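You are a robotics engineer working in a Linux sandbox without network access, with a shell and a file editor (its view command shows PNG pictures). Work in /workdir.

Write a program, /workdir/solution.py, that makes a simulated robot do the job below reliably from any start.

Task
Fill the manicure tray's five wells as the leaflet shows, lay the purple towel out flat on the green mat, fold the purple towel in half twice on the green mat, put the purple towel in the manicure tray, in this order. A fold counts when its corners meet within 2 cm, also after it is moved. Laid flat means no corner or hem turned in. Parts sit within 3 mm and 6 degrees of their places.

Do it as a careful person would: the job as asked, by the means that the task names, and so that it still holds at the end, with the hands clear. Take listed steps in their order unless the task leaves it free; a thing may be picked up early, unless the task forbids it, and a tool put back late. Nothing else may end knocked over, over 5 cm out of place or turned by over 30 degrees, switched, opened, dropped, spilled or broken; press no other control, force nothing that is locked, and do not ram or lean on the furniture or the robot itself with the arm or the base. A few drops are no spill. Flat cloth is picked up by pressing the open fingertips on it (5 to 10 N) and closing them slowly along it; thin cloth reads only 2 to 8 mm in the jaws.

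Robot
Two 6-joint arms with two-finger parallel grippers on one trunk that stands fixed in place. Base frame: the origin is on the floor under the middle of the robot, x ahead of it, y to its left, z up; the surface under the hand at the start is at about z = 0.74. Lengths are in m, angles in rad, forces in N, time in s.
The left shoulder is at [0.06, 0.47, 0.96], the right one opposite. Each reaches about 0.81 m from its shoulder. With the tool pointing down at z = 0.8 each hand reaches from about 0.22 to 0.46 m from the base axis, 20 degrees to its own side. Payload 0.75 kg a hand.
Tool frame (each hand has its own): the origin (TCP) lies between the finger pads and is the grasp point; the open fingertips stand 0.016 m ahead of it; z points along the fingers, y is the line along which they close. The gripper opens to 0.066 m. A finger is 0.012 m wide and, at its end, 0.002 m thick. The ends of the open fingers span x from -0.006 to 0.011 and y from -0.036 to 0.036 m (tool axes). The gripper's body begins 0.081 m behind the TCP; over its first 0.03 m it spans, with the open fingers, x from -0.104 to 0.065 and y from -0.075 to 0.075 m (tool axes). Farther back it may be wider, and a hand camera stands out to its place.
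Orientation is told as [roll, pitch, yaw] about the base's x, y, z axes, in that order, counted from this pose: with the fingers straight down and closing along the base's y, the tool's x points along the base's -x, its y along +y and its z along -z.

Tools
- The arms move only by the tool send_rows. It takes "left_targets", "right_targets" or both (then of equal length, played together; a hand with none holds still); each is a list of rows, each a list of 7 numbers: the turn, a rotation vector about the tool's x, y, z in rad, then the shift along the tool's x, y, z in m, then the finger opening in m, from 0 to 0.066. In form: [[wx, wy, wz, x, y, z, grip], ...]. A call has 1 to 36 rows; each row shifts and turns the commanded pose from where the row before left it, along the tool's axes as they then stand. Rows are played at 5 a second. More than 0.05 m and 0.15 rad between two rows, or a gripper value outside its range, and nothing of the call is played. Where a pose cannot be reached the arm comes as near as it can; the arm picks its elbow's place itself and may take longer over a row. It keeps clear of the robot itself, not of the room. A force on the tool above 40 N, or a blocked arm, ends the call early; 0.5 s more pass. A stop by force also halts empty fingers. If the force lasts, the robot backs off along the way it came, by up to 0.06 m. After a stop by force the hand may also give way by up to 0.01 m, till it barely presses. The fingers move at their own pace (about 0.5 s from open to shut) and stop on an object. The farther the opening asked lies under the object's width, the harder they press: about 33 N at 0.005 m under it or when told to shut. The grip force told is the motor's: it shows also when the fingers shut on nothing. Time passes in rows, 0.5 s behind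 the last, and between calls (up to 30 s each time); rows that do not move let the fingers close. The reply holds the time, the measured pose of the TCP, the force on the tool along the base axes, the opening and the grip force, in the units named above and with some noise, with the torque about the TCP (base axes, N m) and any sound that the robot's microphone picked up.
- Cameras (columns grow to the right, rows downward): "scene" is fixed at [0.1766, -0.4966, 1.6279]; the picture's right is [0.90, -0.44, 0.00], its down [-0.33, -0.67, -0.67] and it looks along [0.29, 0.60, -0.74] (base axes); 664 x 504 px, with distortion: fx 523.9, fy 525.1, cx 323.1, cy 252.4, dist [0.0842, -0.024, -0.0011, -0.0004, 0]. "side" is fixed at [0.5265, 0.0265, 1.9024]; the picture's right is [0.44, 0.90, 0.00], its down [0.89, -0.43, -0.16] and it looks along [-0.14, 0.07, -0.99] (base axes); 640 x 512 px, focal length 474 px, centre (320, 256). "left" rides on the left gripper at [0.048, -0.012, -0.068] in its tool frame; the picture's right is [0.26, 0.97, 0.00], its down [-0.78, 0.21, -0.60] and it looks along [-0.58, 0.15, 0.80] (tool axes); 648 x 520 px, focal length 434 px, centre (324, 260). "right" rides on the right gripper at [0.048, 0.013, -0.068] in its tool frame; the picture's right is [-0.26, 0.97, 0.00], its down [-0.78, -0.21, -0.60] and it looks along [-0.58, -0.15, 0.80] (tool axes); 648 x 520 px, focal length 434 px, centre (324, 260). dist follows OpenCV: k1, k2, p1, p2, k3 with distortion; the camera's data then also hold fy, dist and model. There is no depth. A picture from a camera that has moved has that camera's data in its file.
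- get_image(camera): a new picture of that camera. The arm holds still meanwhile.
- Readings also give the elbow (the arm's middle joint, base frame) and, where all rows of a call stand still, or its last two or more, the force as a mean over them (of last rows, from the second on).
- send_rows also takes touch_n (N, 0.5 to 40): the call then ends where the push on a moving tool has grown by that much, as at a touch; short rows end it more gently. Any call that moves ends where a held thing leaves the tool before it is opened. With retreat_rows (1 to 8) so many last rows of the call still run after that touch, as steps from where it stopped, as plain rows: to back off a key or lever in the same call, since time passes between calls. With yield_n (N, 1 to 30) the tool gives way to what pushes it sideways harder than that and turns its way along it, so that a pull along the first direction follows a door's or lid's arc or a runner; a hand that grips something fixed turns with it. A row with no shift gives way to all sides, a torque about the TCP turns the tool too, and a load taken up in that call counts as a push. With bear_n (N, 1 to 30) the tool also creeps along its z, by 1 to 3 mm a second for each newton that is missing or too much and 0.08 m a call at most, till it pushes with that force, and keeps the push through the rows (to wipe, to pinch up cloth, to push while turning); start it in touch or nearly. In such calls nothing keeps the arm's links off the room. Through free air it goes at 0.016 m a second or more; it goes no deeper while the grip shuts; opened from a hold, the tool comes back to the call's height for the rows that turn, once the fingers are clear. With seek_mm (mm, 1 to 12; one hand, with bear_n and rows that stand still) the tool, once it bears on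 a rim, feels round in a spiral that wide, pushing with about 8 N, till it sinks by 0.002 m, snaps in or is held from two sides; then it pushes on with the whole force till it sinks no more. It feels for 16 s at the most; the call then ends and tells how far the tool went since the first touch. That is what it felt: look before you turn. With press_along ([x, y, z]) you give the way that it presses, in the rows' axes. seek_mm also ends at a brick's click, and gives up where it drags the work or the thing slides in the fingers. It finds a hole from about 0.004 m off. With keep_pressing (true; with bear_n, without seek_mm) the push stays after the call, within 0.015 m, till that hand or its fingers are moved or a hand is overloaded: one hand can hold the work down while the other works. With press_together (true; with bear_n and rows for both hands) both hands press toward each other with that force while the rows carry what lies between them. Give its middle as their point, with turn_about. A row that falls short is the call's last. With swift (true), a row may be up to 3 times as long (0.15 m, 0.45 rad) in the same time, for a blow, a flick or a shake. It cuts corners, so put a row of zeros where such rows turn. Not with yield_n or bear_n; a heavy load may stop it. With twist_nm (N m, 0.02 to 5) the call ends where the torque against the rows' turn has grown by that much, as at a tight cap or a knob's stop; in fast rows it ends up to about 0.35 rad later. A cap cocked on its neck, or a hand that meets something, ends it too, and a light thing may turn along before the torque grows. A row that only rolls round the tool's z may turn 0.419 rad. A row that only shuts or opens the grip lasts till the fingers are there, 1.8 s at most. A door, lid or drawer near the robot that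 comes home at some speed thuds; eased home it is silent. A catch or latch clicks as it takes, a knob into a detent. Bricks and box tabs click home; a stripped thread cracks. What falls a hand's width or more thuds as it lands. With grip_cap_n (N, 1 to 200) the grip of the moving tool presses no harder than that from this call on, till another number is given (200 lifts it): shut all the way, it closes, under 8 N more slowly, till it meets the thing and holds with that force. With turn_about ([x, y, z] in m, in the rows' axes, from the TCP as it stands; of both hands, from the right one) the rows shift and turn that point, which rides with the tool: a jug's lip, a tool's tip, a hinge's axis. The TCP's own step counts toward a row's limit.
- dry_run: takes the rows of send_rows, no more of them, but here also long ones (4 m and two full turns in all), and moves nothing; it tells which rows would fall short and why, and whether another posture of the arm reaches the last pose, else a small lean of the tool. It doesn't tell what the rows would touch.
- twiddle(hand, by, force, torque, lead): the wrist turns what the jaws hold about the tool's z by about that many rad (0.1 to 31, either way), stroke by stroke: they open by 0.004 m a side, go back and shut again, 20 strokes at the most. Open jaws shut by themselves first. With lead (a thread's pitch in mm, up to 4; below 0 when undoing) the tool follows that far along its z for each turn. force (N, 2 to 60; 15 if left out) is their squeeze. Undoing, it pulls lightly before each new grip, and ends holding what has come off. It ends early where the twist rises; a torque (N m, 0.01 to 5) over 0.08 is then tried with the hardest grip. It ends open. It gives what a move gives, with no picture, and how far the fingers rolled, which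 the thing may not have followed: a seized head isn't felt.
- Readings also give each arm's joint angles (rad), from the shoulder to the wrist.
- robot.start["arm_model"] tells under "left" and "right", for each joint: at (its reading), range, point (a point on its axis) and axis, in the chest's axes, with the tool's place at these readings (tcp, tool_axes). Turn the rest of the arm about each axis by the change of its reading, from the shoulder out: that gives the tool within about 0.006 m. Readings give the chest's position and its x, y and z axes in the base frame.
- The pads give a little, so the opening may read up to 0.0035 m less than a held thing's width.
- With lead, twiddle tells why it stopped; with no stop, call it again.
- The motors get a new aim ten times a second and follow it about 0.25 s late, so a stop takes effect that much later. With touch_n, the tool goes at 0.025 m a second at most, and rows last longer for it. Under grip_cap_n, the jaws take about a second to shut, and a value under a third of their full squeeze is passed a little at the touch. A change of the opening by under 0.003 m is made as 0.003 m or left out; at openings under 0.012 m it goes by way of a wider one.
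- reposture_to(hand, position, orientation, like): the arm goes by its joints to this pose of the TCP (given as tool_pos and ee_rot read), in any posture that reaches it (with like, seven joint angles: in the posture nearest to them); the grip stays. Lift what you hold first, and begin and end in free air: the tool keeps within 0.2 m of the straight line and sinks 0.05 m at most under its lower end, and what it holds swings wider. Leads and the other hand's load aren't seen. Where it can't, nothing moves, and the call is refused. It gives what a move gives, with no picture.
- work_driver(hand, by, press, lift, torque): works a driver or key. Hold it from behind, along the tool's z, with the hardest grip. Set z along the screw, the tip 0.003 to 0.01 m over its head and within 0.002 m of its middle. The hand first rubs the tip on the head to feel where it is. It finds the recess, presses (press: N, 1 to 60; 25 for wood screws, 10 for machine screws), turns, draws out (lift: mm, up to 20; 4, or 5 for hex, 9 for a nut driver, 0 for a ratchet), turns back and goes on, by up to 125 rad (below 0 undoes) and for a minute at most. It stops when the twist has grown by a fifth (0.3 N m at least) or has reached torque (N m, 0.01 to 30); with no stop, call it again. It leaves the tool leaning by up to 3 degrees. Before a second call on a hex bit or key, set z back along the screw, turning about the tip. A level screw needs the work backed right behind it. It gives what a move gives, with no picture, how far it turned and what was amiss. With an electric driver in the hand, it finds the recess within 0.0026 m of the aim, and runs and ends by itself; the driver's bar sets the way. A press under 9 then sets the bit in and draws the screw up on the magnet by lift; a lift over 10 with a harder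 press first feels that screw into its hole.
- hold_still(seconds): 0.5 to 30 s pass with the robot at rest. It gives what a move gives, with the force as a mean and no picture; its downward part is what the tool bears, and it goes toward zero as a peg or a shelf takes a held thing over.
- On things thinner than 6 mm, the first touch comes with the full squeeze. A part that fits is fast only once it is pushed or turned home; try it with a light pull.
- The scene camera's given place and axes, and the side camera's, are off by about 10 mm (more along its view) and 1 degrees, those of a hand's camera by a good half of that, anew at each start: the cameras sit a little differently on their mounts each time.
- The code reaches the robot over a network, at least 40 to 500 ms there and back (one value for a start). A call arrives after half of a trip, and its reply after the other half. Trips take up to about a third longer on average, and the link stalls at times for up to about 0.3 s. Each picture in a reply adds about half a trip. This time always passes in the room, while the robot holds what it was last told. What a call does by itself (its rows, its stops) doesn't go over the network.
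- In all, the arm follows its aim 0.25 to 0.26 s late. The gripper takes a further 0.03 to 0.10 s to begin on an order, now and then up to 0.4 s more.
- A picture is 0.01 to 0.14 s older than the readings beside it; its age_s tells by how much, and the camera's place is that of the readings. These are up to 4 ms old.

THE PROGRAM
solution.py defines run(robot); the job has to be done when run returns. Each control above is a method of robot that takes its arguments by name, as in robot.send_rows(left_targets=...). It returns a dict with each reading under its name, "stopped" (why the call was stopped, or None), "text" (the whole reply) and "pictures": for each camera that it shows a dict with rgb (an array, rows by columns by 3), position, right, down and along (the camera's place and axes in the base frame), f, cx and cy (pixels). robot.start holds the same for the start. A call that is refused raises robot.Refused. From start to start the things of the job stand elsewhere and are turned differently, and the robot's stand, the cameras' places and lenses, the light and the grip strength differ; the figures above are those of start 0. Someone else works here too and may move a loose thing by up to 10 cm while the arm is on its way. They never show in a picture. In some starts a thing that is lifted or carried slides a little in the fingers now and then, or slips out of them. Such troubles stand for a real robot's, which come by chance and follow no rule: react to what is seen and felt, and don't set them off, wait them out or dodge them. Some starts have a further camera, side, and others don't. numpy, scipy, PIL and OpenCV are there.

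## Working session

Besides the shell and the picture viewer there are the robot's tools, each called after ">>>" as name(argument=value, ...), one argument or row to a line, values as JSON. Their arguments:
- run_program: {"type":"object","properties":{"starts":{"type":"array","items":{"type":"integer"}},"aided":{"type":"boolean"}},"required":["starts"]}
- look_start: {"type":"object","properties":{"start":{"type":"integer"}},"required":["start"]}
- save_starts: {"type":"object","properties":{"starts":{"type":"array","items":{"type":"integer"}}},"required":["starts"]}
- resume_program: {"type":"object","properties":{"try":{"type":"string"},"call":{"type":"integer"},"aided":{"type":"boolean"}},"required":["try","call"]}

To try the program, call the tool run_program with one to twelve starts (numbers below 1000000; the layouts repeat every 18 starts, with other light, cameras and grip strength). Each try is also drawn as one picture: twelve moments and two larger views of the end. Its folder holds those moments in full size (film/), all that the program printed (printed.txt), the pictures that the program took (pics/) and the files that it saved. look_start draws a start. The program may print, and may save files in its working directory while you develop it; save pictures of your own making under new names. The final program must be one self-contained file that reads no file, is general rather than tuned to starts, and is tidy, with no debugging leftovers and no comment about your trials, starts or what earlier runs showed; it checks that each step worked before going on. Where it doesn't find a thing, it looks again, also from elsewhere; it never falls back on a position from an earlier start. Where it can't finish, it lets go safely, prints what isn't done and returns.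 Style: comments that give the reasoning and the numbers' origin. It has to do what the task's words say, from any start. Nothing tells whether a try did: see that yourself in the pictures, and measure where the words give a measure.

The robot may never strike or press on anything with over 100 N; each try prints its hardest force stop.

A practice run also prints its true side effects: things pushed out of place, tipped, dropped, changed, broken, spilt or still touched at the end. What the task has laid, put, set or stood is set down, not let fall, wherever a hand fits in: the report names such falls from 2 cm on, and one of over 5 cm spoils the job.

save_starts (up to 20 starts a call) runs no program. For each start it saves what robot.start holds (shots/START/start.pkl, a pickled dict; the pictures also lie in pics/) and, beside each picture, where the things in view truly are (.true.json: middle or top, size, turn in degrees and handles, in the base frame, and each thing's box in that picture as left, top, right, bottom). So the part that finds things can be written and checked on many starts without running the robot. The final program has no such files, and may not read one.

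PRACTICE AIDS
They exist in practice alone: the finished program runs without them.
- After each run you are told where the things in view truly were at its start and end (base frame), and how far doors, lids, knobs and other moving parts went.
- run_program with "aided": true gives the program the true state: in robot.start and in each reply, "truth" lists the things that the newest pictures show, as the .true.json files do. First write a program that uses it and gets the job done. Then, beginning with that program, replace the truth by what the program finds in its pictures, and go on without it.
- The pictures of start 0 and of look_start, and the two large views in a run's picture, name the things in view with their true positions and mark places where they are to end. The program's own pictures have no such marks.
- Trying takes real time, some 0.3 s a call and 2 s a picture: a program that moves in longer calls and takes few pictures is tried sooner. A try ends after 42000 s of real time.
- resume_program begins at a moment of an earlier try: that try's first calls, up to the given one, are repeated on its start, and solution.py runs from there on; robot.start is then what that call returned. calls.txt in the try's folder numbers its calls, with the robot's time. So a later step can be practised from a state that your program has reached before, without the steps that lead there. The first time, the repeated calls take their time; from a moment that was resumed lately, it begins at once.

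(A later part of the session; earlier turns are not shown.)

```bash
cd /workdir && cat src/h_cloth.py
```

```text
# ======================================================================================
# Seeing and holding cloth
# ======================================================================================

TOWEL = np.array([0.293, 0.396])             # width and length, measured on the flat towel
LAYER = 0.006                                # the height that each loose layer of it takes up
NIP = np.array([FINGER_MIDDLE, 0.0, TIP])    # where cloth leaves the jaws, in the tool's frame
BITE = 0.03                                  # how far inside a hem the inner fingertip comes down
HELD = 0.012                                 # most of that slides out again; this much stays in the jaws
NO_CLOTH = 0.0012                            # one layer reads 2.4 mm or more, empty jaws under 0.5 mm
RIDGE = 0.036                                # the breadth of cloth that is gathered into a ridge

# A way to take hold: what speaks against it, the line along which the jaws close, their opening,
# and the tool's poses with open and with shut jaws.
Pinch = collections.namedtuple("Pinch", "cost across opening wide shut")
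NO_PINCH = Pinch(np.inf, *[None] * 4)


def crossing(point, way, other_point, other_way):
    return point + way * ((other_point - point) @ left_of(other_way)) / (way @ left_of(other_way))


def give(side, tool):
    """How much too deep a command must be to press with about 10 N. The farther an arm reaches, the softer it is."""
    return np.interp(norm((tool.p - SHOULDER[side])[:2]), [0.3, 0.7], [0.002, 0.013])


def colour_steps(view, start, end, z, offsets):
    """How sharply the colour changes across each of some parallel lines (NaN where a line is not seen).

    The lines lie 1 mm apart, at `offsets` to the left of start-end. The weave averages out along them.
    """
    lines = np.linspace(start, end, 16)[:, None] + offsets[:, None] * left_of(unit(end - start))
    pixels = view.project(at_height(lines, z))
    profile = np.log(sample(view.rgb, pixels) + 0.02).mean(axis=0)
    steps = np.abs(ndimage.correlate1d(profile, [-0.5, -0.5, 0, 0.5, 0.5], axis=0, mode="nearest")).max(axis=1)
    return np.where(view.shows(pixels).all(axis=0), steps, np.nan)


def disc_share(mask, radius):
    """How much of a disc round each cell the mask fills."""
    return cv2.filter2D(mask.astype(np.float32), -1, disc(radius) / disc(radius).sum())


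def wedge_scores(view, patch):
    """For each cell of a level patch, how plainly two hems start there that run about along its rows and columns."""
    pixels = view.project(patch)
    image = np.log(sample(view.rgb, pixels) + 0.02).astype(np.float32)
    size, starts = image.shape[:2], []
    for angle in np.r_[-30:31:6, 60:121:6]:
        turned = cv2.getRotationMatrix2D((size[0] / 2, size[1] / 2), float(angle), 1)
        rows = cv2.blur(cv2.warpAffine(image, turned, size, borderMode=cv2.BORDER_REPLICATE), (7, 1))
        steps = np.abs(ndimage.gaussian_filter1d(rows, 1.0, axis=0, order=1)).max(axis=2)
        # Only the crests of narrow steps count, since the shading on a curved layer is broad. The weave gives 0.003.
        edges = np.maximum(ndimage.white_tophat(steps, size=(9, 1)) - 0.003, 0)
        edges = ndimage.maximum_filter1d(edges * (steps > 0.99 * ndimage.maximum_filter1d(steps, 3, axis=0)), 3, axis=0)
        edges /= edges + 0.008   # so a faint hem on cloth counts nearly as much as a plain one on the mat
        ahead, behind = (np.min([np.roll(edges, -cell, axis=1) for cell in cells], axis=0)
                         for cells in ((2, 7, 12, 17), (-6, -10)))
        starts.append(cv2.warpAffine(ahead - behind, turned, size, flags=cv2.WARP_INVERSE_MAP | cv2.INTER_LINEAR))
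    cloth = ndimage.gaussian_filter(sample(view.paint("purple").view(np.uint8), pixels), 1.0) > 0.5
    cloth, shown = ndimage.binary_fill_holes(cloth), view.shows(pixels)
    wedges = np.reshape(starts, (2, -1, *size)).max(axis=1).min(axis=0).clip(0) * (grown(cloth, 4) & shrunk(shown, 4))
    # A corner that barely peeps out has no hems to speak of, but it leaves less than half of a small disc purple.
    share = disc_share(cloth, 6)
    tips = 7 * (0.48 - share) * (cloth & shrunk(shown, 8) & (share > 0.15))
    return np.maximum(wedges, ndimage.maximum_filter(tips, 3))


def find_corners(views, frame):
    """The corners of stacked layers, in a frame that stands near them with its x and y axes about along their hems."""
    grid = Grid((-0.04, -0.04), (0.07, 0.07), 0.0005)
    heights = np.arange(MAT_Z + 0.001 - frame.p[2], 0.022, 0.0015)
    places = np.vstack([at_height(grid.xy[4:-30:2, 4:-30:2].reshape(-1, 2), z) for z in heights])
    eyes, scores = [frame.inner(view.pose.p) for view in views], []
    for view, eye in zip(views, eyes):
        wedges = ndimage.gaussian_filter(wedge_scores(view, frame.outer(at_height(grid.xy, 0.0))), 1.0)
        scores.append(sample(wedges, grid.cells(eye + (places - eye) * eye[2] / (eye[2] - places[:, 2:]))))
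    scores, found = np.array(scores), []
    while True:
        joint = [0.4, 0.6] @ np.sort(scores, axis=0)[:2]   # a corner must show in all views, or plainly in all but one
        if joint.max() < 0.24:                             # wrinkles, and hems that only seem to cross, stay below this
            break
        found.append(places[joint.argmax()])
        offsets = places - found[-1]
        scores[:, norm(offsets * [1, 1, 0.8]) < 0.005] = 0
        for ray, score in zip(found[-1] - eyes, scores):
            aside = (offsets - ray * offsets[:, 2:] / ray[2])[:, :2]
            # What lies on the same ray is accounted for now, and what lies under this layer cannot be seen.
            score[(norm(aside) < 0.003) | ((aside.min(axis=1) > -0.001) & (offsets[:, 2] < -LAYER))] = 0
    return np.reshape(found, (-1, 3))


def ground_corners(views, frame, ground):
    """The corners, in that frame, of the patch of ground that no view shows bare.

    One is the bottom layer's. There are more where a layer that overhangs it droops to the ground.
    """
    spots = Grid((-0.025, -0.025), (0.055, 0.055), 0.0005).xy
    floor = frame.p[2] - 3 * LAYER
    points, votes = at_height(frame.outer(at_height(spots, 0.0)), floor + 0.0015), []
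    for view in views:
        pixels, rays = view.project(points), view.pose.p - points
        # A ray that has left the compartment by the time it is as high as the brim is cut off by it.
        clear = np.abs(ground(points + rays * 0.016 / rays[..., 2:])[..., 2] - floor) < 0.003
        # Even in the shade and in the ground's glow the cloth has more blue than green; mat and wood have less.
        blueness = ndimage.gaussian_filter(sample(view.rgb, pixels) @ [0.0, -1.05, 1.0], 1.0)
        votes.append((view.shows(pixels) & shrunk(clear, 4)) * np.sign(blueness))
    patches = blobs(grown(shrunk((np.min(votes, axis=0) >= 0) & (np.max(votes, axis=0) > 0), 2), 2), 1000)
    covered = ndimage.binary_fill_holes(patches[0]) if patches else np.zeros(spots.shape[:2], bool)
    share = disc_share(covered, 8)
    inward = unit(np.stack(np.gradient(ndimage.gaussian_filter(share, 1.0)), axis=-1))
    share = np.where(covered & (spots.max(axis=-1) < 0.03), share, 1.0)
    tips = (share == ndimage.minimum_filter(share, 17)) & (share < 0.43) & (inward.min(axis=-1) > 0.15)
    return spots[tips] - 0.0007   # blur rounds them off by that much


class Footprint:
    """The ground that the towel covers: the places that look purple in every view that shows them."""

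    def __init__(self, views, z=MAT_Z + LAYER / 2):
        self.views, self.z, self.grid = views, z, Grid(*WORK_AREA, 0.002)
        masks = [ndimage.binary_fill_holes(view.paint("purple")) for view in views]
        purple = painted_share(views, masks, at_height(self.grid.xy, z), 1) > 0.8
        patches = blobs(grown(shrunk(grown(purple, 3), 4), 1), 1000)   # closes slits and drops slivers
        if not patches:
            raise Setback("the towel is not to be seen there")
        self.mask = ndimage.binary_fill_holes(patches[0])
        self.area = self.mask.sum() * self.grid.cell ** 2
        self.middle = self.grid.xy[self.mask].mean(axis=0)
        self.outline = self.grid.points(outlines(self.mask, 1.0)[0][0])

    def rim(self):
        """Spots all round, a little outside the outline."""
        return self.grid.points(outlines(grown(self.mask, 5))[0][0][::12])

    def corners(self, reach=14):
        """The outline's pointed places as (point, direction into the cloth, angle), sharpest first."""
        ring = self.outline
        before, after = (unit(np.roll(ring, shift, axis=0) - ring) for shift in (reach, -reach))
        inward = unit(before + after)
        convex = self.covers(ring + 0.008 * inward)
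        angles = np.where(convex, np.arccos(np.clip((before * after).sum(axis=1), -1, 1)), np.pi)
        peaks = np.flatnonzero((angles == ndimage.minimum_filter1d(angles, reach + 1, mode="wrap")) & (angles < 2.7))
        return [(ring[i], inward[i], angles[i]) for i in sorted(peaks, key=angles.__getitem__)]

    def corner_near(self, corner, *ways):
        """Where two sides of the outline meet that run from about `corner` in about these directions."""
        for _ in range(3):
            sides = []
            for way in ways:
                along, aside = (self.outline - corner) @ way, (self.outline - corner) @ left_of(way)
                # The tip itself is left out, since it may be rounded or stand up.
                near = (along > 0.018) & (along < 0.07) & (np.abs(aside) < np.minimum(0.8 * along, 0.04))
                slope, start = np.polyfit(along[near], aside[near], 1) if near.sum() > 10 else (0.0, 0.0)
                sides += [corner + start * left_of(way), way + np.clip(slope, -0.4, 0.4) * left_of(way)]
            corner = crossing(*sides)
        return corner

    def quad(self):
        """The corners of a four-sided outline, anticlockwise from the near right one."""
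        box = cv2.boxPoints(cv2.minAreaRect(self.outline.astype(np.float32))).astype(float)
        box = box[np.argsort([heading(corner - box.mean(axis=0)) for corner in box])]
        return np.array([self.corner_near(box[i], unit(box[i - 1] - box[i]), unit(box[i - 3] - box[i])) for i in range(4)])

    def oblong(self, size, play):
        """The corners, once the outline is found to be a rectangle of this size with no more than `play` sticking out."""
        corners = self.quad()
        excess = np.sort(norm(corners - np.roll(corners, -1, axis=0))) - np.repeat(size, 2)
        # The bend of a fold may take up 3 cm of a side.
        if excess.min() < -0.032 or max(excess.max(), np.abs(hull_gap(self.outline, corners)).max()) > play:
            raise Setback("it does not lie neatly folded")
        return corners

    def covers(self, points):
        return sample(self.mask.view(np.uint8), self.grid.cells(points)) > 0.5

    def hem_share(self, start, end):
        """Along how much (0 to 1) of the line between two points an edge is to be seen."""
        stops, offsets = np.linspace(start, end, 15)[1:-1], np.arange(-0.02, 0.02, 0.001)
        steps = np.array([[colour_steps(view, a, b, self.z + LAYER, offsets).max() for view in self.views]
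                          for a, b in zip(stops, stops[1:])])
        # Plain cloth gives steps of 0.03, a hem 0.3 and more; a shadow's edge is in few of the views.
        return np.mean(2 * (steps > 0.1).sum(axis=1) > np.isfinite(steps).sum(axis=1))


class Hands:
    """Pinching, carrying and letting go of cloth. Places are those of the nip between the fingertips."""

    def __init__(self, bench):
        self.bench, self.rig = bench, bench.rig
        self.holding = {}   # side -> the hand's yaw less the heading of the finger that came down on the cloth
        self.blanks = {side: self.rig.look(side) for side in SHOULDER}
        for view in self.blanks.values():   # these only tell what a camera would see past the open fingers
            view.hidden[:] = False
            self.rig.hide_fingers(view, OPEN)

    def nip(self, side):
        return self.rig.aim[side].outer(NIP)

    def lean(self, side):
        """The level vector towards which, and by whose length, the fingers are swung from straight down."""
        fingers = self.rig.aim[side].R[:, 2]
        return unit(fingers[:2]) * np.arccos(np.clip(-fingers[2], -1, 1))

    def yaw(self, side):
        """Where the hand's camera would face if the fingers were swung straight down."""
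        swing = tool_axes(0.0, norm(self.lean(side)), heading(self.lean(side))) @ DOWN_POSE
        return heading(-swing.T @ self.rig.aim[side].R[:, 0])

    def pose_at(self, side, point, yaw, lean=(0.0, 0.0)):
        """The hand with its nip at a point, leaning as nearly as wanted as the arm's reach lets it."""
        way = outward(side, point)[:2]
        most = min(1.5, 0.78 + 4 * max(0.0, point[2] - MAT_Z - 0.01))   # more, and the hand's body would touch down
        for share in (1.0, 0.8, 0.6, 0.4, 0.2, 0.0):
            for extra in np.arange(0, 1.6, 0.04):
                swing = np.multiply(lean, share * np.clip(1.3 - extra, 0, 1)) + extra * way
                R = tool_axes(yaw, min(norm(swing), most), heading(swing))
                tool = Pose(point - R @ NIP, R)
                q = joints_for(side, tool)
                # The last joint turns against the yaw. If it seems to turn with it, it would have to pass its stop.
                if abs(MIRROR[side] * q[5] + wrap(yaw - heading(way))) < np.pi and self.bench.allows(side, tool, 0.01):
                    # A lean that is merely wished for must not straighten the wrist or come near anything.
                    if not share or (q[4] * np.cos(q[3]) > 0.3 and self.bench.gap(arm_points(side, tool), ground=False) > 0.015):
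                        return tool
                    break
        raise Setback("the towel would have to go beyond the arm's reach")

    # ---- taking hold ----

    @staticmethod
    def astride(toe, across, R, opening, roll):
        """The tool with its outer fingertip at `toe`, rolled so that the inner one is the higher."""
        R = turn(-roll * at_height(left_of(across), 0.0)) @ R
        return Pose(toe + R[:, 1] * np.sign(R[:2, 1] @ across) * opening / 2 - R @ NIP, R)

    def pinch_plan(self, side, edge, inward, layers=1, slack=0.5, ending=None):
        """The best way to pinch an edge of the cloth.

        The jaws close along `inward`, or up to `slack` radians off it. The inner fingertip pins the
        cloth and stays put; the outer one slides along the ground and turns the hem up. `ending` is
        the heading that the inner finger is to get later, for which the wrist must have room.
        """
        def room(tool, width):
            return self.bench.room(side, tool, width, ["tray"], touching=True) if self.bench.allows(side, tool, 0.008) else 0.0

        bite, margin = BITE + 0.01 * min(layers - 1, 2), 0.006 + 0.002 * layers
        opening = bite + margin
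        roll = 0.004 * (layers - 1) / opening   # pressed layers are 4 mm thick
        best = NO_PINCH
        for off in sorted(np.linspace(-slack, slack, 1 + 2 * int(np.ceil(slack / 0.13))), key=abs):
            across = towards(heading(inward) + off)
            pin = edge + inward * bite
            level = self.bench.ground([pin, pin - across * opening])[:, 2].max()
            bearing = heading(outward(side, pin)) - (0 if ending is None else wrap(ending - heading(inward)) / 2)
            yaw = bearing + wrap(heading(across) + np.pi / 2 - bearing, np.pi)
            for lean in np.arange(0, 0.8, 0.06) * np.sign(towards(yaw) @ outward(side, pin)[:2]):
                cost = abs(off) + 0.6 * lean ** 2
                if cost >= best.cost:
                    break
                R = tool_axes(yaw, lean, yaw)
                wide = self.astride(at_height(pin - across * opening, level), across, R, opening, roll)
                shut = self.astride(at_height(pin, level + min(0.6 * roll * opening, 0.003)), across, R, 0.0, 1.5 * roll)
                least = room(wide, opening) and min(room(wide, opening), room(shut, 0.0))
                cost += 30 * max(0.0, 0.02 - least)
                if least > 0.004 and cost < best.cost:
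                    best = Pinch(cost, across, opening, wide, shut)
        return best

    def ridge_plan(self, side, point, across):
        """A plan like that for gathering a ridge at a point, with both fingertips on the cloth."""
        bearing = heading(outward(side, point))
        yaw = bearing + wrap(heading(across) + np.pi / 2 - bearing, np.pi)
        for lean in np.arange(0.3, 0.8, 0.06):
            R = tool_axes(yaw, lean, yaw)
            tool = Pose(self.bench.ground(point) - R @ NIP, R)
            if self.bench.allows(side, tool, 0.008):
                return Pinch(0.6 * lean ** 2, across, RIDGE, tool, tool)
        return NO_PINCH

    def pinch(self, plans):
        """Carry out a pinch plan with each named hand, and lift the cloth a little."""
        rig = self.rig
        if any(plan is NO_PINCH for plan in plans.values()):
            raise Setback("that part of the towel is out of reach")
        _, across, openings, wide, shut = (dict(zip(plans, part)) for part in zip(*plans.values()))
        idle = {side: self.bench.hub(side) for side in SHOULDER.keys() - plans.keys() - self.holding.keys()}
        if idle:
            self.bench.travel(idle)
        self.bench.travel({side: tool.shifted(UP * 0.09) for side, tool in wide.items()}, TABLE_Z + 0.16, grips=openings)
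        rig.creep({side: tool.shifted(UP * 0.03) for side, tool in wide.items()}, [0.5, 1.0])
        heights = self.press_down(wide, 0.03)
        rig.follow({side: [shut[side].shifted(UP * heights[side])] for side in plans}, 0.002,
                   grips={side: 0.0 for side in plans}, rest=3, grip_cap_n=200)
        self.holding.update({side: wrap(self.yaw(side) - heading(across[side])) for side in plans})
        for side in plans:
            rig.trim[side][:] = 0
        rig.follow({side: [shut[side].shifted(UP * 0.045)] for side in plans}, 0.012)
        self.check_hold()

    def press_down(self, tools, height):
        """Lower the hands step by step from a height above these poses until they press. Returns the last heights."""
        gives = {side: give(side, tool) for side, tool in tools.items()}
        heights, going = dict.fromkeys(tools, height), list(tools)
        while going:
            heights.update({side: max(heights[side] - 1.4 * gives[side], -gives[side]) for side in going})
            self.rig.follow({side: [tools[side].shifted(UP * heights[side])] for side in going}, 0.008)
            # Cloth that is thicker than was thought ends it early.
            going = [side for side in going if heights[side] > -gives[side] and self.rig.miss(side)[5] > -1.8 * gives[side]]
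        return heights

    def check_hold(self):
        if any(self.rig.width(side) < NO_CLOTH for side in self.holding):
            raise Setback("the towel is not in the fingers")

    # ---- carrying ----

    def carry(self, paths, faces=None, leans=None, step=0.025, rest=0):
        """Take the nips through their lists of points.

        On the way each hand swings evenly to its lean, and turns until the finger that came
        down on the cloth is on the side that `faces` gives as a heading.
        """
        poses = {}
        for side, path in paths.items():
            line = np.vstack([self.nip(side), path])
            shares = np.linspace(0, 1, 1 + len(path) * max(1, 8 // len(path)))[1:]
            points = np.array([np.interp(shares, np.linspace(0, 1, len(line)), axis) for axis in line.T]).T
            # Counted from the arm's own direction, the yaw never passes through the wrist's stop.
            first = last = wrap(self.yaw(side) - heading(outward(side, line[0])))
            if faces:
                last += wrap(faces[side] + self.holding[side] - heading(outward(side, line[-1])) - first)
            last = np.clip(last, -2.7, 2.7)
            lean, new_lean = self.lean(side), leans[side] if leans else 0.0
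            poses[side] = [self.pose_at(side, point, heading(outward(side, point)) + first + share * (last - first),
                                        lean + share * (new_lean - lean)) for point, share in zip(points, shares)]
        self.rig.follow(poses, step, rest=rest)
        self.check_hold()

    def slide(self, side, start, end, height):
        """Press the open fingertips on a pile of cloth, which is then this high, and draw it along the mat."""
        rig = self.rig
        tools = [self.pose_at(side, at_height(point, MAT_Z + height), heading(start - end))
                 for point in np.linspace(start, end, 9)]
        self.bench.travel({side: tools[0].shifted(UP * 0.09), OTHER[side]: self.bench.hub(OTHER[side])}, TABLE_Z + 0.16)
        rig.creep({side: tools[0].shifted(UP * 0.03)}, [0.5, 1.0])
        self.press_down({side: tools[0]}, 0.03)
        rig.follow({side: [tool.shifted(-UP * give(side, tool)) for tool in tools[1:]]}, 0.015)
        rig.trim[side][:] = 0
        rig.move(side, tools[-1].shifted(UP * 0.09))

    def settle(self, points):
        """Bring the nips the last few centimetres to their points, as exactly as may be."""
        for side in points:
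            self.rig.retrim(side)
        self.rig.creep({side: self.pose_at(side, point, self.yaw(side), self.lean(side)) for side, point in points.items()},
                       [0.6, 1.0], 0.01)

    def let_go(self, backs):
        """Open the named hands and draw each away along its level direction, then up."""
        rig = self.rig
        rig.set_jaws({side: [min(OPEN, max(0.0, rig.width(side)) + 0.018)] for side in backs})
        for side in backs:
            self.holding.pop(side, None)
            rig.trim[side][5] = max(rig.trim[side][5], 0.0) + 0.008   # friction now works the other way
        rig.follow({side: [rig.aim[side].shifted(at_height(0.025 * back, z)) for z in (0.025, 0.09)]
                    for side, back in backs.items()}, 0.015)
        rig.set_jaws({side: [OPEN] for side in backs})

    # ---- looking ----

    def glance(self, spots, views, distance):
        """One more registered view by each free hand, from where it best shows the spots least seen so far."""
        bench, spots = self.bench, at_height(spots, MAT_Z)
        need = 0.2 ** sum((view.shows(view.project(spots)) for view in views), np.zeros(len(spots)))
        free = [side for side in SHOULDER if side not in self.holding]
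        free.sort(key=lambda side: norm(spots.mean(axis=0) - SHOULDER[side]))
        goals, lookers = {}, []
        for side in free:
            other = goals.get(OTHER[side], None if OTHER[side] in free else self.rig.aim[OTHER[side]])
            posts = (tool for tool in self._posts(side, spots, need / need.sum(), distance, views)
                     if other is None or bench.apart(side, tool, other) > 0.07)
            goals[side] = next(posts, None)
            lookers += [side] * bool(goals[side])
            goals[side] = goals[side] or bench.hub(side)
        bench.travel(goals, rest=1)
        fresh = [self.rig.look(side) for side in lookers]
        if fresh:
            bench.register(fresh)
        return fresh

    def close_posts(self, point, inward):
        """Hands and poses that see a corner of the cloth from near by, from outside and from well apart.

        The first three look down on it. The others, as far as there is room for them, look in under
        the layers: about along each hem, and in between. A slope of 0.42 rad just clears the tray's brim.
        """
        def ray(off, slope):
            return at_height(np.cos(slope) * towards(heading(inward) + off), -np.sin(slope))

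        rays = [ray(off, slope) for off in np.arange(-1.8, 1.9, 0.2) for slope in np.arange(0.42, 1.5, 0.12)]
        posts = []
        for off, slope in ((0.8, 1.02), (0.0, 1.14), (-1.0, 1.02), (-1.2, 0.42), (0.0, 0.42), (1.0, 0.42)):
            misses = norm(np.array(rays) - ray(off, slope))
            nearest = [rays[i] for i in np.argsort(misses) if (rays[i][2] < -0.65 if slope > 1 else misses[i] < 0.42)]
            found = next(((sight, post) for sight in nearest for post in self._posts_along(point, sight)), None)
            if found:
                rays = [other for other in rays if norm(other - found[0]) > 0.33]
                posts.append(found[1])
            elif slope > 1:
                raise Setback("its corners cannot be looked at")
        return posts

    def _posts_along(self, point, sight):
        """The hands and poses that see a point along a line of sight, the nearest and least rolled first."""
        bench, bearing = self.bench, heading(sight)
        line = np.linspace(point, point - 0.17 * sight, 20)
        if bench.gap(line, ["tray"], ground=False) < 0.012 or bench.gap(line[-1:]) < 0.04:
            return
        # The window is the angle between that line and the fingers.
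        for distance, roll, side, window in itertools.product(
                (0.17, 0.22), sorted(np.linspace(-2.4, 2.4, 13), key=abs), SHOULDER, (0.42, 0.68, 0.95)):
            R = turn(roll * sight) @ tool_axes(bearing, np.arccos(-sight[2]) - window, bearing)
            ahead = distance * unit([-np.tan(window), -0.1 * MIRROR[side], 1.0])
            R = turn(np.cross(R @ unit(ahead), sight)) @ R
            tool = Pose(point - R @ (ahead + self.rig.cal.mount[side].p), R)
            if bench.allows(side, tool, 0.02) and bench.room(side, tool) > 0.022:
                yield side, tool

    def _posts(self, side, spots, weights, distance, views):
        """Poses to look from, best first: steep, near, clear of the fingers, and soon got to."""
        blank, middle, posts = self.blanks[side], (spots.mean(axis=0) + weights @ spots) / 2, []
        for yaw in heading(outward(side, middle)) + np.arange(-2.5, 2.6, 0.5):
            for lean, more in ((-0.2, 0.0), (0.15, 0.08), (0.45, 0.0), (0.5, 0.15)):
                tool = self.bench.viewpoint(side, middle, yaw, distance + more, lean)
                if tool is None or tool.p[1] * MIRROR[side] > -0.02:   # each hand keeps to its own side
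                    continue
                camera = tool @ self.rig.cal.mount[side]
                if all(norm(camera.p - view.pose.p) > 0.25 * distance for view in views):
                    pixels, rays = blank.project(spots, camera), camera.p - spots
                    clear = np.all([blank.shows(pixels + [margin, 10], 20) for margin in (-15, 15)], axis=0)
                    worth = weights @ (clear * unit(rays)[:, 2] * np.sqrt(distance / norm(rays)))
                    posts.append((worth - 0.04 * norm(self.rig.aim[side].twist_to(tool)[:3]), tool))
        return [tool for _, tool in sorted(posts, key=lambda post: -post[0])]
```

```bash
cd /workdir && cat src/i_towel.py src/j_job.py
```

```text
# ======================================================================================
# Steps 2 to 4: the towel
# ======================================================================================

INWARD = {side: np.array([0.0, MIRROR[side]]) for side in SHOULDER}   # from each hand towards the other
ATTEMPTS = 30    # cloth never falls the same way twice, so a poor fold is undone and made anew
PATIENCE = 36000   # seconds of real time after which no attempt is begun, of the 42000 that there are
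MEET = 0.019     # the 2 cm within which the corners have to meet, less the error of measuring
NEAREST = 0.23   # cloth that hangs nearer than this would touch the robot's plinth
CLEAR = 0.36     # a packet that hangs from this height clears the bottles
# Round the second fold the outer layer has half a circle of one layer's thickness farther to go, so its
# corners fall short of the inner ones. Jaws that close SLANT radians askew for the first fold shift the
# layers by a third of that, which shares the shortfall out between the strip's two ends.
SHORTFALL, SLANT = 3 * LAYER, 0.2


def round_about(point, radius):
    return point[:2] + radius * circle(12)


def axes_of(corners):
    """The directions away from the robot and to the left, of corners that run anticlockwise from the near right."""
    along = unit(corners[2] + corners[3] - corners[0] - corners[1])
    return -left_of(along), along


class Towel:
    """Lays the towel out, folds it twice and puts it in the tray."""

    def __init__(self, bench):
        self.bench, self.rig, self.hands = bench, bench.rig, Hands(bench)
        self.last_seen = bench.mat.p if bench.heap is None else bench.heap.data.mean(axis=0)
        self.open_ground = np.array([max(bench.mat.p[0] - 0.085, 0.43), 0.0])   # both hands reach it, and the edge is far
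        self.loose_end = np.full(2, np.inf)   # where the towel's own corners lie while it is folded twice
        bench.heap = None

    def run(self, began):
        for _ in range(ATTEMPTS):
            try:
                self.put_down()
                strip = self.fold_lengthwise(self.lay_flat())
                self.stow(self.draw_near(self.fold_across(strip)))
                return
            except Setback as setback:
                print(f"towel: {setback}")
            if time.monotonic() - began > PATIENCE:
                break
        raise Failure("the towel could not be folded neatly and put in the tray")

    def put_down(self):
        """Lower whatever is held to the mat and let go of it."""
        hands = self.hands
        empty = [side for side in SHOULDER if side not in hands.holding or self.rig.width(side) < NO_CLOTH]
        if empty:
            hands.let_go({side: np.zeros(2) for side in empty})
            self.bench.travel({side: self.bench.hub(side) for side in empty})
        if hands.holding:
            nips = {side: np.maximum(hands.nip(side), [0, -1, MAT_Z + 0.36]) for side in hands.holding}
            middle = np.mean(list(nips.values()), axis=0)
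            self.last_seen = np.array([self.bench.mat.p[0] - 0.04, 0.03, middle[2]])
            spots = {side: self.last_seen + 0.9 * (nip - middle) for side, nip in nips.items()}
            hands.carry({side: [nips[side], spot, at_height(spot, MAT_Z + 0.04)] for side, spot in spots.items()})
            hands.let_go({side: np.zeros(2) for side in spots})

    def see(self, spots, distance=0.4, z=MAT_Z + LAYER / 2):
        """The towel's footprint, looked for among the spots first, with all its rim seen twice if may be."""
        views = []
        for _ in range(4):
            views += self.hands.glance(spots, views, distance)
            try:
                shape = Footprint(views, z)
            except Setback:
                views = self.bench.sweep()
                shape = Footprint(views, z)
            spots = shape.rim()
            if np.min(sum(view.shows(view.project(at_height(spots, z))) for view in views)) >= 2:
                break
        if shape.middle[0] < self.bench.mat.p[0] + TABLE_FRONT:
            raise Failure("the towel is no longer on the table")
        self.last_seen = shape.middle
        return shape

    def see_end(self, point, radius, z=MAT_Z + LAYER / 2):
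        """The footprint round a point where the towel lies while a hand holds up the rest of it."""
        views = []
        for _ in range(2):
            views += self.hands.glance(round_about(point, radius), views, 0.28)
        return Footprint(views, z)

    # ---- laying out ----

    def lay_flat(self):
        """Drape the towel by a long hem until it is seen to lie flat on the mat. Returns its corners."""
        shape, drapes = self.see(round_about(self.last_seen, 0.17)), 0
        for _ in range(8):
            if self.lies_flat(shape):
                return shape.quad()
            hem = self.free_hem(shape) if shape.area > 0.7 * TOWEL.prod() and drapes < 3 else None
            if hem is None:
                shape, drapes = self.open_out(shape), 0
                hem = self.free_hem(shape)
            if hem is not None:
                shape, drapes = self.spread(*hem), drapes + 1
        raise Setback("it would not lie flat")

    def lies_flat(self, shape):
        """A turned-in hem makes a side short, and a turned-in corner leaves the place bare where the hems meet."""
        corners = shape.quad()
        sides = norm(corners - np.roll(corners, -1, axis=0))
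        return (shape.area > 0.96 * TOWEL.prod() and np.all(np.abs(sides - np.tile(TOWEL, 2)) < 0.012)
                and cdist(corners, shape.outline).min(axis=1).max() < 0.012
                and np.all(np.abs(self.bench.mat.inner(at_height(corners, 0.0))[:, :2]) < LANDMARKS["mat"][:2] / 2)
                and all(plan is not NO_PINCH for plan in self.ridge_plans(corners).values()))

    def free_hem(self, shape):
        """(pinch plans, span, face) for the best long hem that lies free from corner to corner, or None."""
        best = (np.inf, None)
        for right, left in itertools.permutations([corner for corner in shape.corners() if corner[2] < 2.4], 2):
            length = norm(left[0] - right[0])
            if left[0][1] - right[0][1] < 0.12 or not TOWEL[1] - 0.07 < length < TOWEL[1] + 0.025:
                continue
            share = shape.hem_share(right[0], left[0])
            # Lifted by this hem, the side that is up now faces the way in which the cloth lies from it.
            face = 0.0 if (shape.middle - right[0]) @ left_of(left[0] - right[0]) < 0 else np.pi
            # The far edge of a towel that lies double is a fold and no hem.
            if share > 0.6 and (face == 0 or shape.area > 0.7 * TOWEL.prod()):
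                plans = {side: self.hands.pinch_plan(side, *corner[:2], slack=0.7, ending=face)
                         for side, corner in (("left", left), ("right", right))}
                cost = (0.3 * sum(plan.cost for plan in plans.values()) - 2 * share + 20 * abs(length - TOWEL[1])
                        + max(left[2], 1.9) + max(right[2], 1.9) + 0.1 * face)
                if cost < best[0]:
                    best = (cost, (plans, min(length, TOWEL[1]) - 0.024, face))
        return best[1]

    def spread(self, plans, span, face):
        """Lift the towel by the ends of a long hem and drape it over the mat."""
        mat = self.bench.mat.p
        far = min(mat[0] + TOWEL[0] / 2, 0.685)   # the right arm reaches no corner beyond that
        middle = np.array([far - TOWEL[0] / 2, mat[1] - 0.01])
        self.hands.pinch(plans)
        self.drape(span, TOWEL[0] - HELD, [far - 0.022, middle[1]], {side: face for side in SHOULDER})
        self.hands.let_go({side: unit([1.0, 0.0] - 0.5 * INWARD[side]) for side in SHOULDER})
        return self.see(middle + 0.75 * TOWEL * circle(4), 0.45)

    def drape(self, span, drop, end, faces):
        """Hang the cloth, `drop` long, between the hands and draw it over the table's front edge up to `end`.

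        The edge strokes it smooth, and its free parts trail towards the robot.
        """
        def carry(*stops, **options):
            self.hands.carry({side: [at_height([x, end[1]] - INWARD[side] * (span - slack) / 2, MAT_Z + z)
                                     for x, z, slack in stops] for side in SHOULDER},
                             faces, {side: 0.55 * INWARD[side] for side in SHOULDER}, **options)

        front = self.bench.mat.p[0] + TABLE_FRONT
        before = max(front - 0.03, NEAREST)
        slack = max(0.02, span - norm(self.hands.nip("left") - self.hands.nip("right")))
        carry((front + 0.15, 0.2, slack), (front + 0.13, drop + 0.07, 0.02))
        carry((before, drop + 0.05, 0.0), rest=2)
        shares = np.array([0.2, 0.4, 0.6, 0.75, 0.88])
        radii = drop - 0.05 + shares * (end[0] - front - drop + 0.05)
        carry((before, drop - 0.05, 0.0), *zip(front + radii * np.sin(shares * np.pi / 2), radii * np.cos(shares * np.pi / 2),
                                               0 * shares), (end[0], 0.02, 0.0), step=0.018)

    def open_out(self, shape):
        """Turn a heap into two overlapping triangles, the upper one with a free long hem.

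        However the towel is held, its lowest point is a corner; and held by a corner, its
        lowest point is the opposite one. Draped by those two, it folds along its diagonal.
        """
        hands = self.hands
        side, plan = self.first_pinch(shape)
        hands.pinch({side: plan})
        if norm(shape.middle - self.bench.tray.p[:2]) < 0.2:   # straight up, so as not to drag it over the bottles
            hands.carry({side: [at_height(shape.middle, MAT_Z + z) for z in (0.17, 0.4)]})
        for _ in range(6):
            length = self.hang(side)
            self.take_lowest_corner(side, length)
            if length > norm(TOWEL) - 0.05:
                break
            hands.carry({side: [at_height(hands.nip(side)[:2] - 0.25 * length * INWARD[side], MAT_Z + 0.04)]},
                        leans={side: 0.5 * INWARD[side]})
            hands.let_go({side: -INWARD[side]})
            side = OTHER[side]
        else:
            raise Setback("it would not hang by one corner")
        drop = TOWEL.prod() / norm(TOWEL)
        end = np.array([self.bench.mat.p[0] + 0.06, 0.04])
        self.drape(length - HELD - 0.025, drop, end, self.facing_each_other())
        hands.let_go({side: -INWARD[side] for side in SHOULDER})
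        return self.see(end + [[0, -0.25], [0, 0.25], [-drop, -0.1], [-drop, 0.1]], 0.45)

    def first_pinch(self, shape):
        """The hand and the plan by which to lift a heap. Chance decides between like ones, so that no failure recurs."""
        choices = [(np.inf, "left", NO_PINCH)]
        for (point, inward, angle), side in itertools.product(shape.corners(), SHOULDER):
            if norm(point - self.loose_end) < 0.05:   # with both fingertips on a packet, only its top layers come up
                bonus, plan = 2.0, self.hands.pinch_plan(side, point + 0.018 * inward, inward, slack=1.2)
            else:
                bonus, plan = np.random.uniform(0, 0.3), self.hands.pinch_plan(side, point, inward, 2, slack=1.2)
            choices.append((plan.cost + abs(angle - np.pi / 2) - bonus, side, plan))
        self.loose_end = np.full(2, np.inf)
        return min(choices, key=lambda choice: choice[0])[1:]

    def facing_each_other(self):
        """Faces that put a finger of each holding hand, whichever needs less of the wrist, towards the other hand."""
        return {side: -np.copysign(np.pi / 2, offset) for side, offset in self.hands.holding.items()}

    def hang(self, side):
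        """Let the towel hang free from one hand, and see with the other how far down it reaches."""
        hands, bench, other = self.hands, self.bench, OTHER[side]
        top = at_height(self.open_ground - 0.03 * INWARD[side], MAT_Z + norm(TOWEL) + 0.05)
        bench.travel({other: bench.hub(other)})
        hands.carry({side: [top + (hands.nip(side) - top) * [0.7, 0.7, 0.55], top]}, self.facing_each_other(), step=0.03)
        views = []
        for x, y in ((0.27, 0.36), (0.5, 0.3)):
            post = np.array([x, y * MIRROR[side], TRAVEL_Z])
            bench.travel({other: hands.pose_at(other, post, heading(top - post), 0.55 * unit((top - post)[:2]))}, rest=1)
            views.append(self.rig.look(other))
        views += bench.fixed_views()
        column = Grid(top - 0.14, top + 0.14, 0.008).xy.reshape(-1, 2)
        points = np.vstack([at_height(column, z) for z in np.arange(MAT_Z + 0.01, top[2] - 0.15, 0.008)])
        points = points[painted_share(views, [view.paint("purple") for view in views], points) > 0.9]
        if not len(points):
            raise Setback("it is not seen to hang from the hand")
        # The very tip is too thin and dark to show.
        return min(self.rig.tool(side).outer(NIP)[2] - points[:, 2].min() + 0.015, norm(TOWEL) - HELD)

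    def take_lowest_corner(self, side, length):
        """Trail the hanging towel so that its lowest corner comes to lie flat, and pinch that with the other hand."""
        hands, way, spot = self.hands, INWARD[side], self.open_ground
        stops = ((0.09, length), (-0.03, length - 0.05), (-0.12, length - 0.11), (-0.45 * length, 0.55 * length))
        hands.carry({side: [at_height(spot + y * way, MAT_Z + z) for y, z in stops]}, self.facing_each_other(),
                    {side: 0.4 * way}, step=0.022)
        corners = [corner for corner in self.see_end(spot, 0.1).corners()
                   if norm(corner[0] - spot) < 0.2 and corner[0][0] > self.bench.mat.p[0] + TABLE_FRONT + 0.04]
        if not corners:
            raise Setback("its lowest corner is not to be seen")
        point, inward, _ = max(corners, key=lambda corner: norm(corner[0] - hands.nip(side)[:2]) - 0.03 * max(corner[2], 1.8))
        hands.pinch({OTHER[side]: hands.pinch_plan(OTHER[side], point, inward, slack=1.2)})

    # ---- folding ----

    def ridge_plans(self, corners):
        """Pinches just inside the middles of the short hems."""
        away, along = axes_of(corners)
        middles = {"right": corners[:2].mean(axis=0), "left": corners[2:].mean(axis=0)}
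        return {side: self.hands.ridge_plan(side, middle + MIRROR[side] * 0.022 * along - 0.003 * away,
                                            towards(heading(away) - SLANT)) for side, middle in middles.items()}

    def fold_lengthwise(self, corners):
        """Lift the towel by its middle line, so that it hangs double, and lay it down so. Returns the strip."""
        def carry(stops, lean, **options):
            hands.carry({side: [at_height([max(x, NEAREST), end[1]] - INWARD[side] * span / 2, MAT_Z + z) for x, z in stops]
                         for side in SHOULDER}, {side: -SLANT for side in SHOULDER},
                        {side: 0.3 * INWARD[side] + [lean, 0.0] for side in SHOULDER}, **options)

        hands, mat = self.hands, self.bench.mat.p
        end = np.array([max(mat[0] - 0.025, 0.46), mat[1] + 0.015])
        hands.pinch(self.ridge_plans(corners))
        span = norm(hands.nip("left") - hands.nip("right")) - 0.003
        carry([(corners[:, 0].mean(), 0.16), (end[0] - 0.24, 0.175)], 0.0, step=0.02, rest=2)
        # The hems touch down on a shallow slope, so that both of them trail and neither is tucked under.
        carry([(end[0] - 0.21, 0.135), (end[0] - 0.13, 0.1), (end[0] - 0.06, 0.06), (end[0], 0.014)], -0.5, step=0.012)
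        hands.let_go({side: np.array([1.0, 0.0]) for side in SHOULDER})
        strip = self.see(end + [[-0.14, -0.2], [0, -0.2], [0, 0.2], [-0.14, 0.2]], 0.36, MAT_Z + 1.5 * LAYER)
        return strip.oblong(TOWEL * [0.5, 1], 0.025)   # the pinches leave bulges in the fold

    def fold_across(self, corners):
        """Bring the strip's left end over onto its right one. Returns the packet."""
        def carry(*stops):
            for x, share, z, lean in stops:
                hands.carry({side: [at_height(end + x * away + share * length * along, MAT_Z + z)]},
                            {side: heading(-along)}, {side: lean * along}, step=0.014)

        hands, side = self.hands, "left"
        away, along = axes_of(corners)
        hands.pinch({side: hands.pinch_plan(side, corners[3] + 0.053 * away, -along, 2, 0.1)})
        inset = 0.0545 * away + 0.054 * along
        end = corners[0] + inset
        length = norm(end - hands.nip(side)[:2])
        carry((0, 0.93, 0.06, 0.3), (0.003, 0.8, 0.09, 0.6), (0.01, 0.6, 0.12, 0.6), (0.015, 0.45, 0.15, 0.5),
              (0.015, 0.33, 0.165, 0.4))
        end = self.see_end(corners[0] + 0.03 * (away + along), 0.06, MAT_Z + 2 * LAYER).corner_near(corners[0], away, along)
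        end = end + inset
        self.bench.travel({OTHER[side]: self.bench.hub(OTHER[side])})
        carry((0.012, 0.17, 0.13, 0.2), (0.006, 0.06, 0.08, 0), (0, 0.015, 0.05, 0))
        hands.settle({side: at_height(end, MAT_Z + 0.024)})
        hands.let_go({side: -along})
        return self.see_packet(end + 0.02 * away + 0.045 * along)

    def draw_near(self, corners):
        """Slide the packet along the mat to where the left arm is stiff enough to pinch all four layers."""
        start = corners.mean(axis=0) + [0.0, 0.015]
        end = np.array([min(start[0], 0.47), self.bench.mat.p[1] + 0.14])
        self.hands.slide("left", start, end, 0.016)
        return self.see_packet(end - [0.0, 0.02])

    def see_packet(self, middle, way=(1.0, 1.0)):
        """The corners of the twice folded towel's outline, from the loose end, where `way` leads into the cloth."""
        shape = self.see(round_about(middle, 0.12), 0.28, MAT_Z + 2 * LAYER)
        first = np.argmin(shape.quad() @ way)
        self.loose_end = shape.quad()[first]
        # The layers' fair play makes it a little larger than a quarter. One that has slipped away shows.
        return np.roll(shape.oblong(TOWEL / 2 + [0.003, 0.007], 0.012), -first, axis=0)

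    def loose_corners(self, corners):
        """Where the towel's own four corners lie, near the first corner of the packet's outline; the bottom one last."""
        bench, views, inward = self.bench, [], unit(corners[2] - corners[0])
        foot = at_height(corners[0], bench.ground(corners.mean(axis=0))[2])
        frame = Pose(foot + UP * 3 * LAYER, turn_z(heading(axes_of(corners)[0])))
        for side, tool in self.hands.close_posts(foot + at_height(0.01 * inward, LAYER), inward):
            bench.travel({side: tool, OTHER[side]: bench.hub(OTHER[side])}, MAT_Z + 0.14, rest=1)
            views.append(self.rig.look(side))
        bench.register(views)
        found, lowest = find_corners(views[:3], frame), ground_corners(views, frame, bench.ground)
        upper = found[found[:, 2] > -2 * LAYER]
        upper = upper[np.argsort(upper @ [0.7, 0.7, 1.0]), :2]
        lower = np.vstack([found[found[:, 2] <= -2 * LAYER, :2], lowest])
        lower = lower[np.argsort(lower.sum(axis=1))]
        # Top and bottom share the shortfall. If half of that is missing, one of them was overlooked.
        if len(upper) < 2 or not len(lowest) or upper[-1, 1] + lower[:, 1].max() - 2 * upper[:-1, 1].min() < SHORTFALL / 2:
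            raise Setback("its corners cannot be made out")
        return frame.outer(at_height(np.vstack([upper, lower]), 0.0))[:, :2]

    # ---- putting away ----

    def berth(self):
        """Where in the tray the packet's loose corners are to lie, and the direction in which it is to trail from there."""
        tray = self.bench.tray
        middle = tray.outer(at_height(np.mean(COMPARTMENT, axis=0), 0.0))[:2]
        axes = tray.R[:2, :2] * np.sign(tray.R[:2, :2] @ TOWEL @ outward("left", middle)[:2])   # loose corners nearest
        # Most of the spare room goes to their side, so that they can be seen over the brim. The packet's
        # stiff second fold swings it by 0.1 rad as it goes down.
        return middle + axes @ ([0.033, 0.027] - np.ptp(COMPARTMENT, axis=0) / 2), towards(heading(axes @ TOWEL) + 0.1)

    def lift_packet(self, corners, loose):
        """Lift the packet by its four loose corners, which keeps them together, until it hangs."""
        way, middle = unit(corners[2] - corners[0]), (loose.mean(axis=0) + loose[-1]) / 2
        corner = middle + way * ((loose - middle) @ way).min()
        plan = self.hands.pinch_plan("left", corner + 0.01 * way, way, 4, 0.25)
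        if plan is not NO_PINCH:
            plan = plan._replace(shut=plan.shut.shifted(at_height(0.008 * plan.across, 0.0)))
        self.hands.pinch({"left": plan})
        self.swing_packet(corner, way, [(0.105, 0.12)], step=0.018)
        # Half way up, a layer that was missed still lies where it was. One that drops out later takes 1 to 2 mm with it.
        width, bared = self.rig.width("left"), at_height(round_about(corner + 0.04 * way, 0.008), MAT_Z + LAYER)
        for view in self.hands.glance(round_about(corner + 0.04 * way, 0.05), [], 0.28):
            if painted_share([view], [view.paint("purple")], bared, 1).mean() > 0.5:
                raise Setback("its bottom layer was left behind")
        self.bench.travel({"right": self.bench.hub("right")})
        self.swing_packet(corner, way, [(0.175, 0.2), (0.235, 0.265), (0.235, CLEAR)], step=0.018)
        if self.rig.width("left") < width - 0.001:
            raise Setback("one of its layers has slipped out of the fingers")

    def swing_packet(self, corner, way, stops, lean=0.0, **options):
        """Carry the held corners through stops that are given as distance from a place along a way, and height."""
        self.hands.carry({"left": [at_height(corner + ahead * way, MAT_Z + z) for ahead, z in stops]},
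                         {"left": heading(way)}, {"left": lean * way}, **options)

    def lay_packet(self, corner, way):
        """Trail the hanging packet down so that its loose corners come to lie at a place. Returns it, those first."""
        self.swing_packet(corner, way, [(0.23, 0.22), (0.195, 0.18), (0.135, 0.125), (0.08, 0.068)], 0.35, step=0.012)
        self.hands.settle({"left": self.bench.ground(corner + 0.055 * way) + UP * 0.022})
        self.hands.let_go({"left": -0.6 * way})
        return self.see_packet(corner + 0.125 * way, way)

    def stow(self, corners):
        bench = self.bench
        loose = self.loose_corners(corners)
        if pdist(loose).max() > MEET:
            raise Setback("its corners do not meet")
        if not bench.tray_in_place(self.hands.glance(round_about(bench.tray.p, 0.16), [], 0.4)):
            bench.sweep()
            bench.places = {part: bench.tray @ part.well for part in PARTS}
        goal, way = self.berth()
        self.lift_packet(corners, loose)
        self.swing_packet(goal, way, [(0.23, CLEAR)], 0.35, step=0.02, rest=3)
        if not bench.tray_in_place([self.rig.look("left")] + bench.fixed_views()):
            raise Setback("the tray is no longer where it was")
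        corners = self.lay_packet(goal, way)
        if box_distance(bench.tray.inner(at_height(corners, 0.0))[:, :2], *COMPARTMENT).max() > 0.015:
            raise Setback("it hangs over the tray's brim")
        if pdist(self.loose_corners(corners)).max() > MEET:
            raise Setback("its corners have come apart in the tray")


# ======================================================================================
# The job
# ======================================================================================

def run(robot):
    began, troubles = time.monotonic(), (Setback, Failure, robot.Refused)
    bench = Bench(Rig(robot))
    worker = filling = Filling(bench)
    undone = "filling the wells, and laying out, folding and putting away the towel"
    try:
        filling.run()
        undone = "laying out, folding and putting away the towel"
        worker = Towel(bench)
        worker.run(began)
        worker, undone = filling, "keeping the parts in their wells"
        filling.check()   # the towel passed close by them
        print("Done: the wells are filled, and the towel lies folded in the tray.")
    except troubles as trouble:
        print(f"Not done: {undone} ({trouble}).")
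        with contextlib.suppress(*troubles):
            worker.put_down()
    with contextlib.suppress(*troubles):
        bench.travel({side: bench.hub(side) for side in SHOULDER})
```

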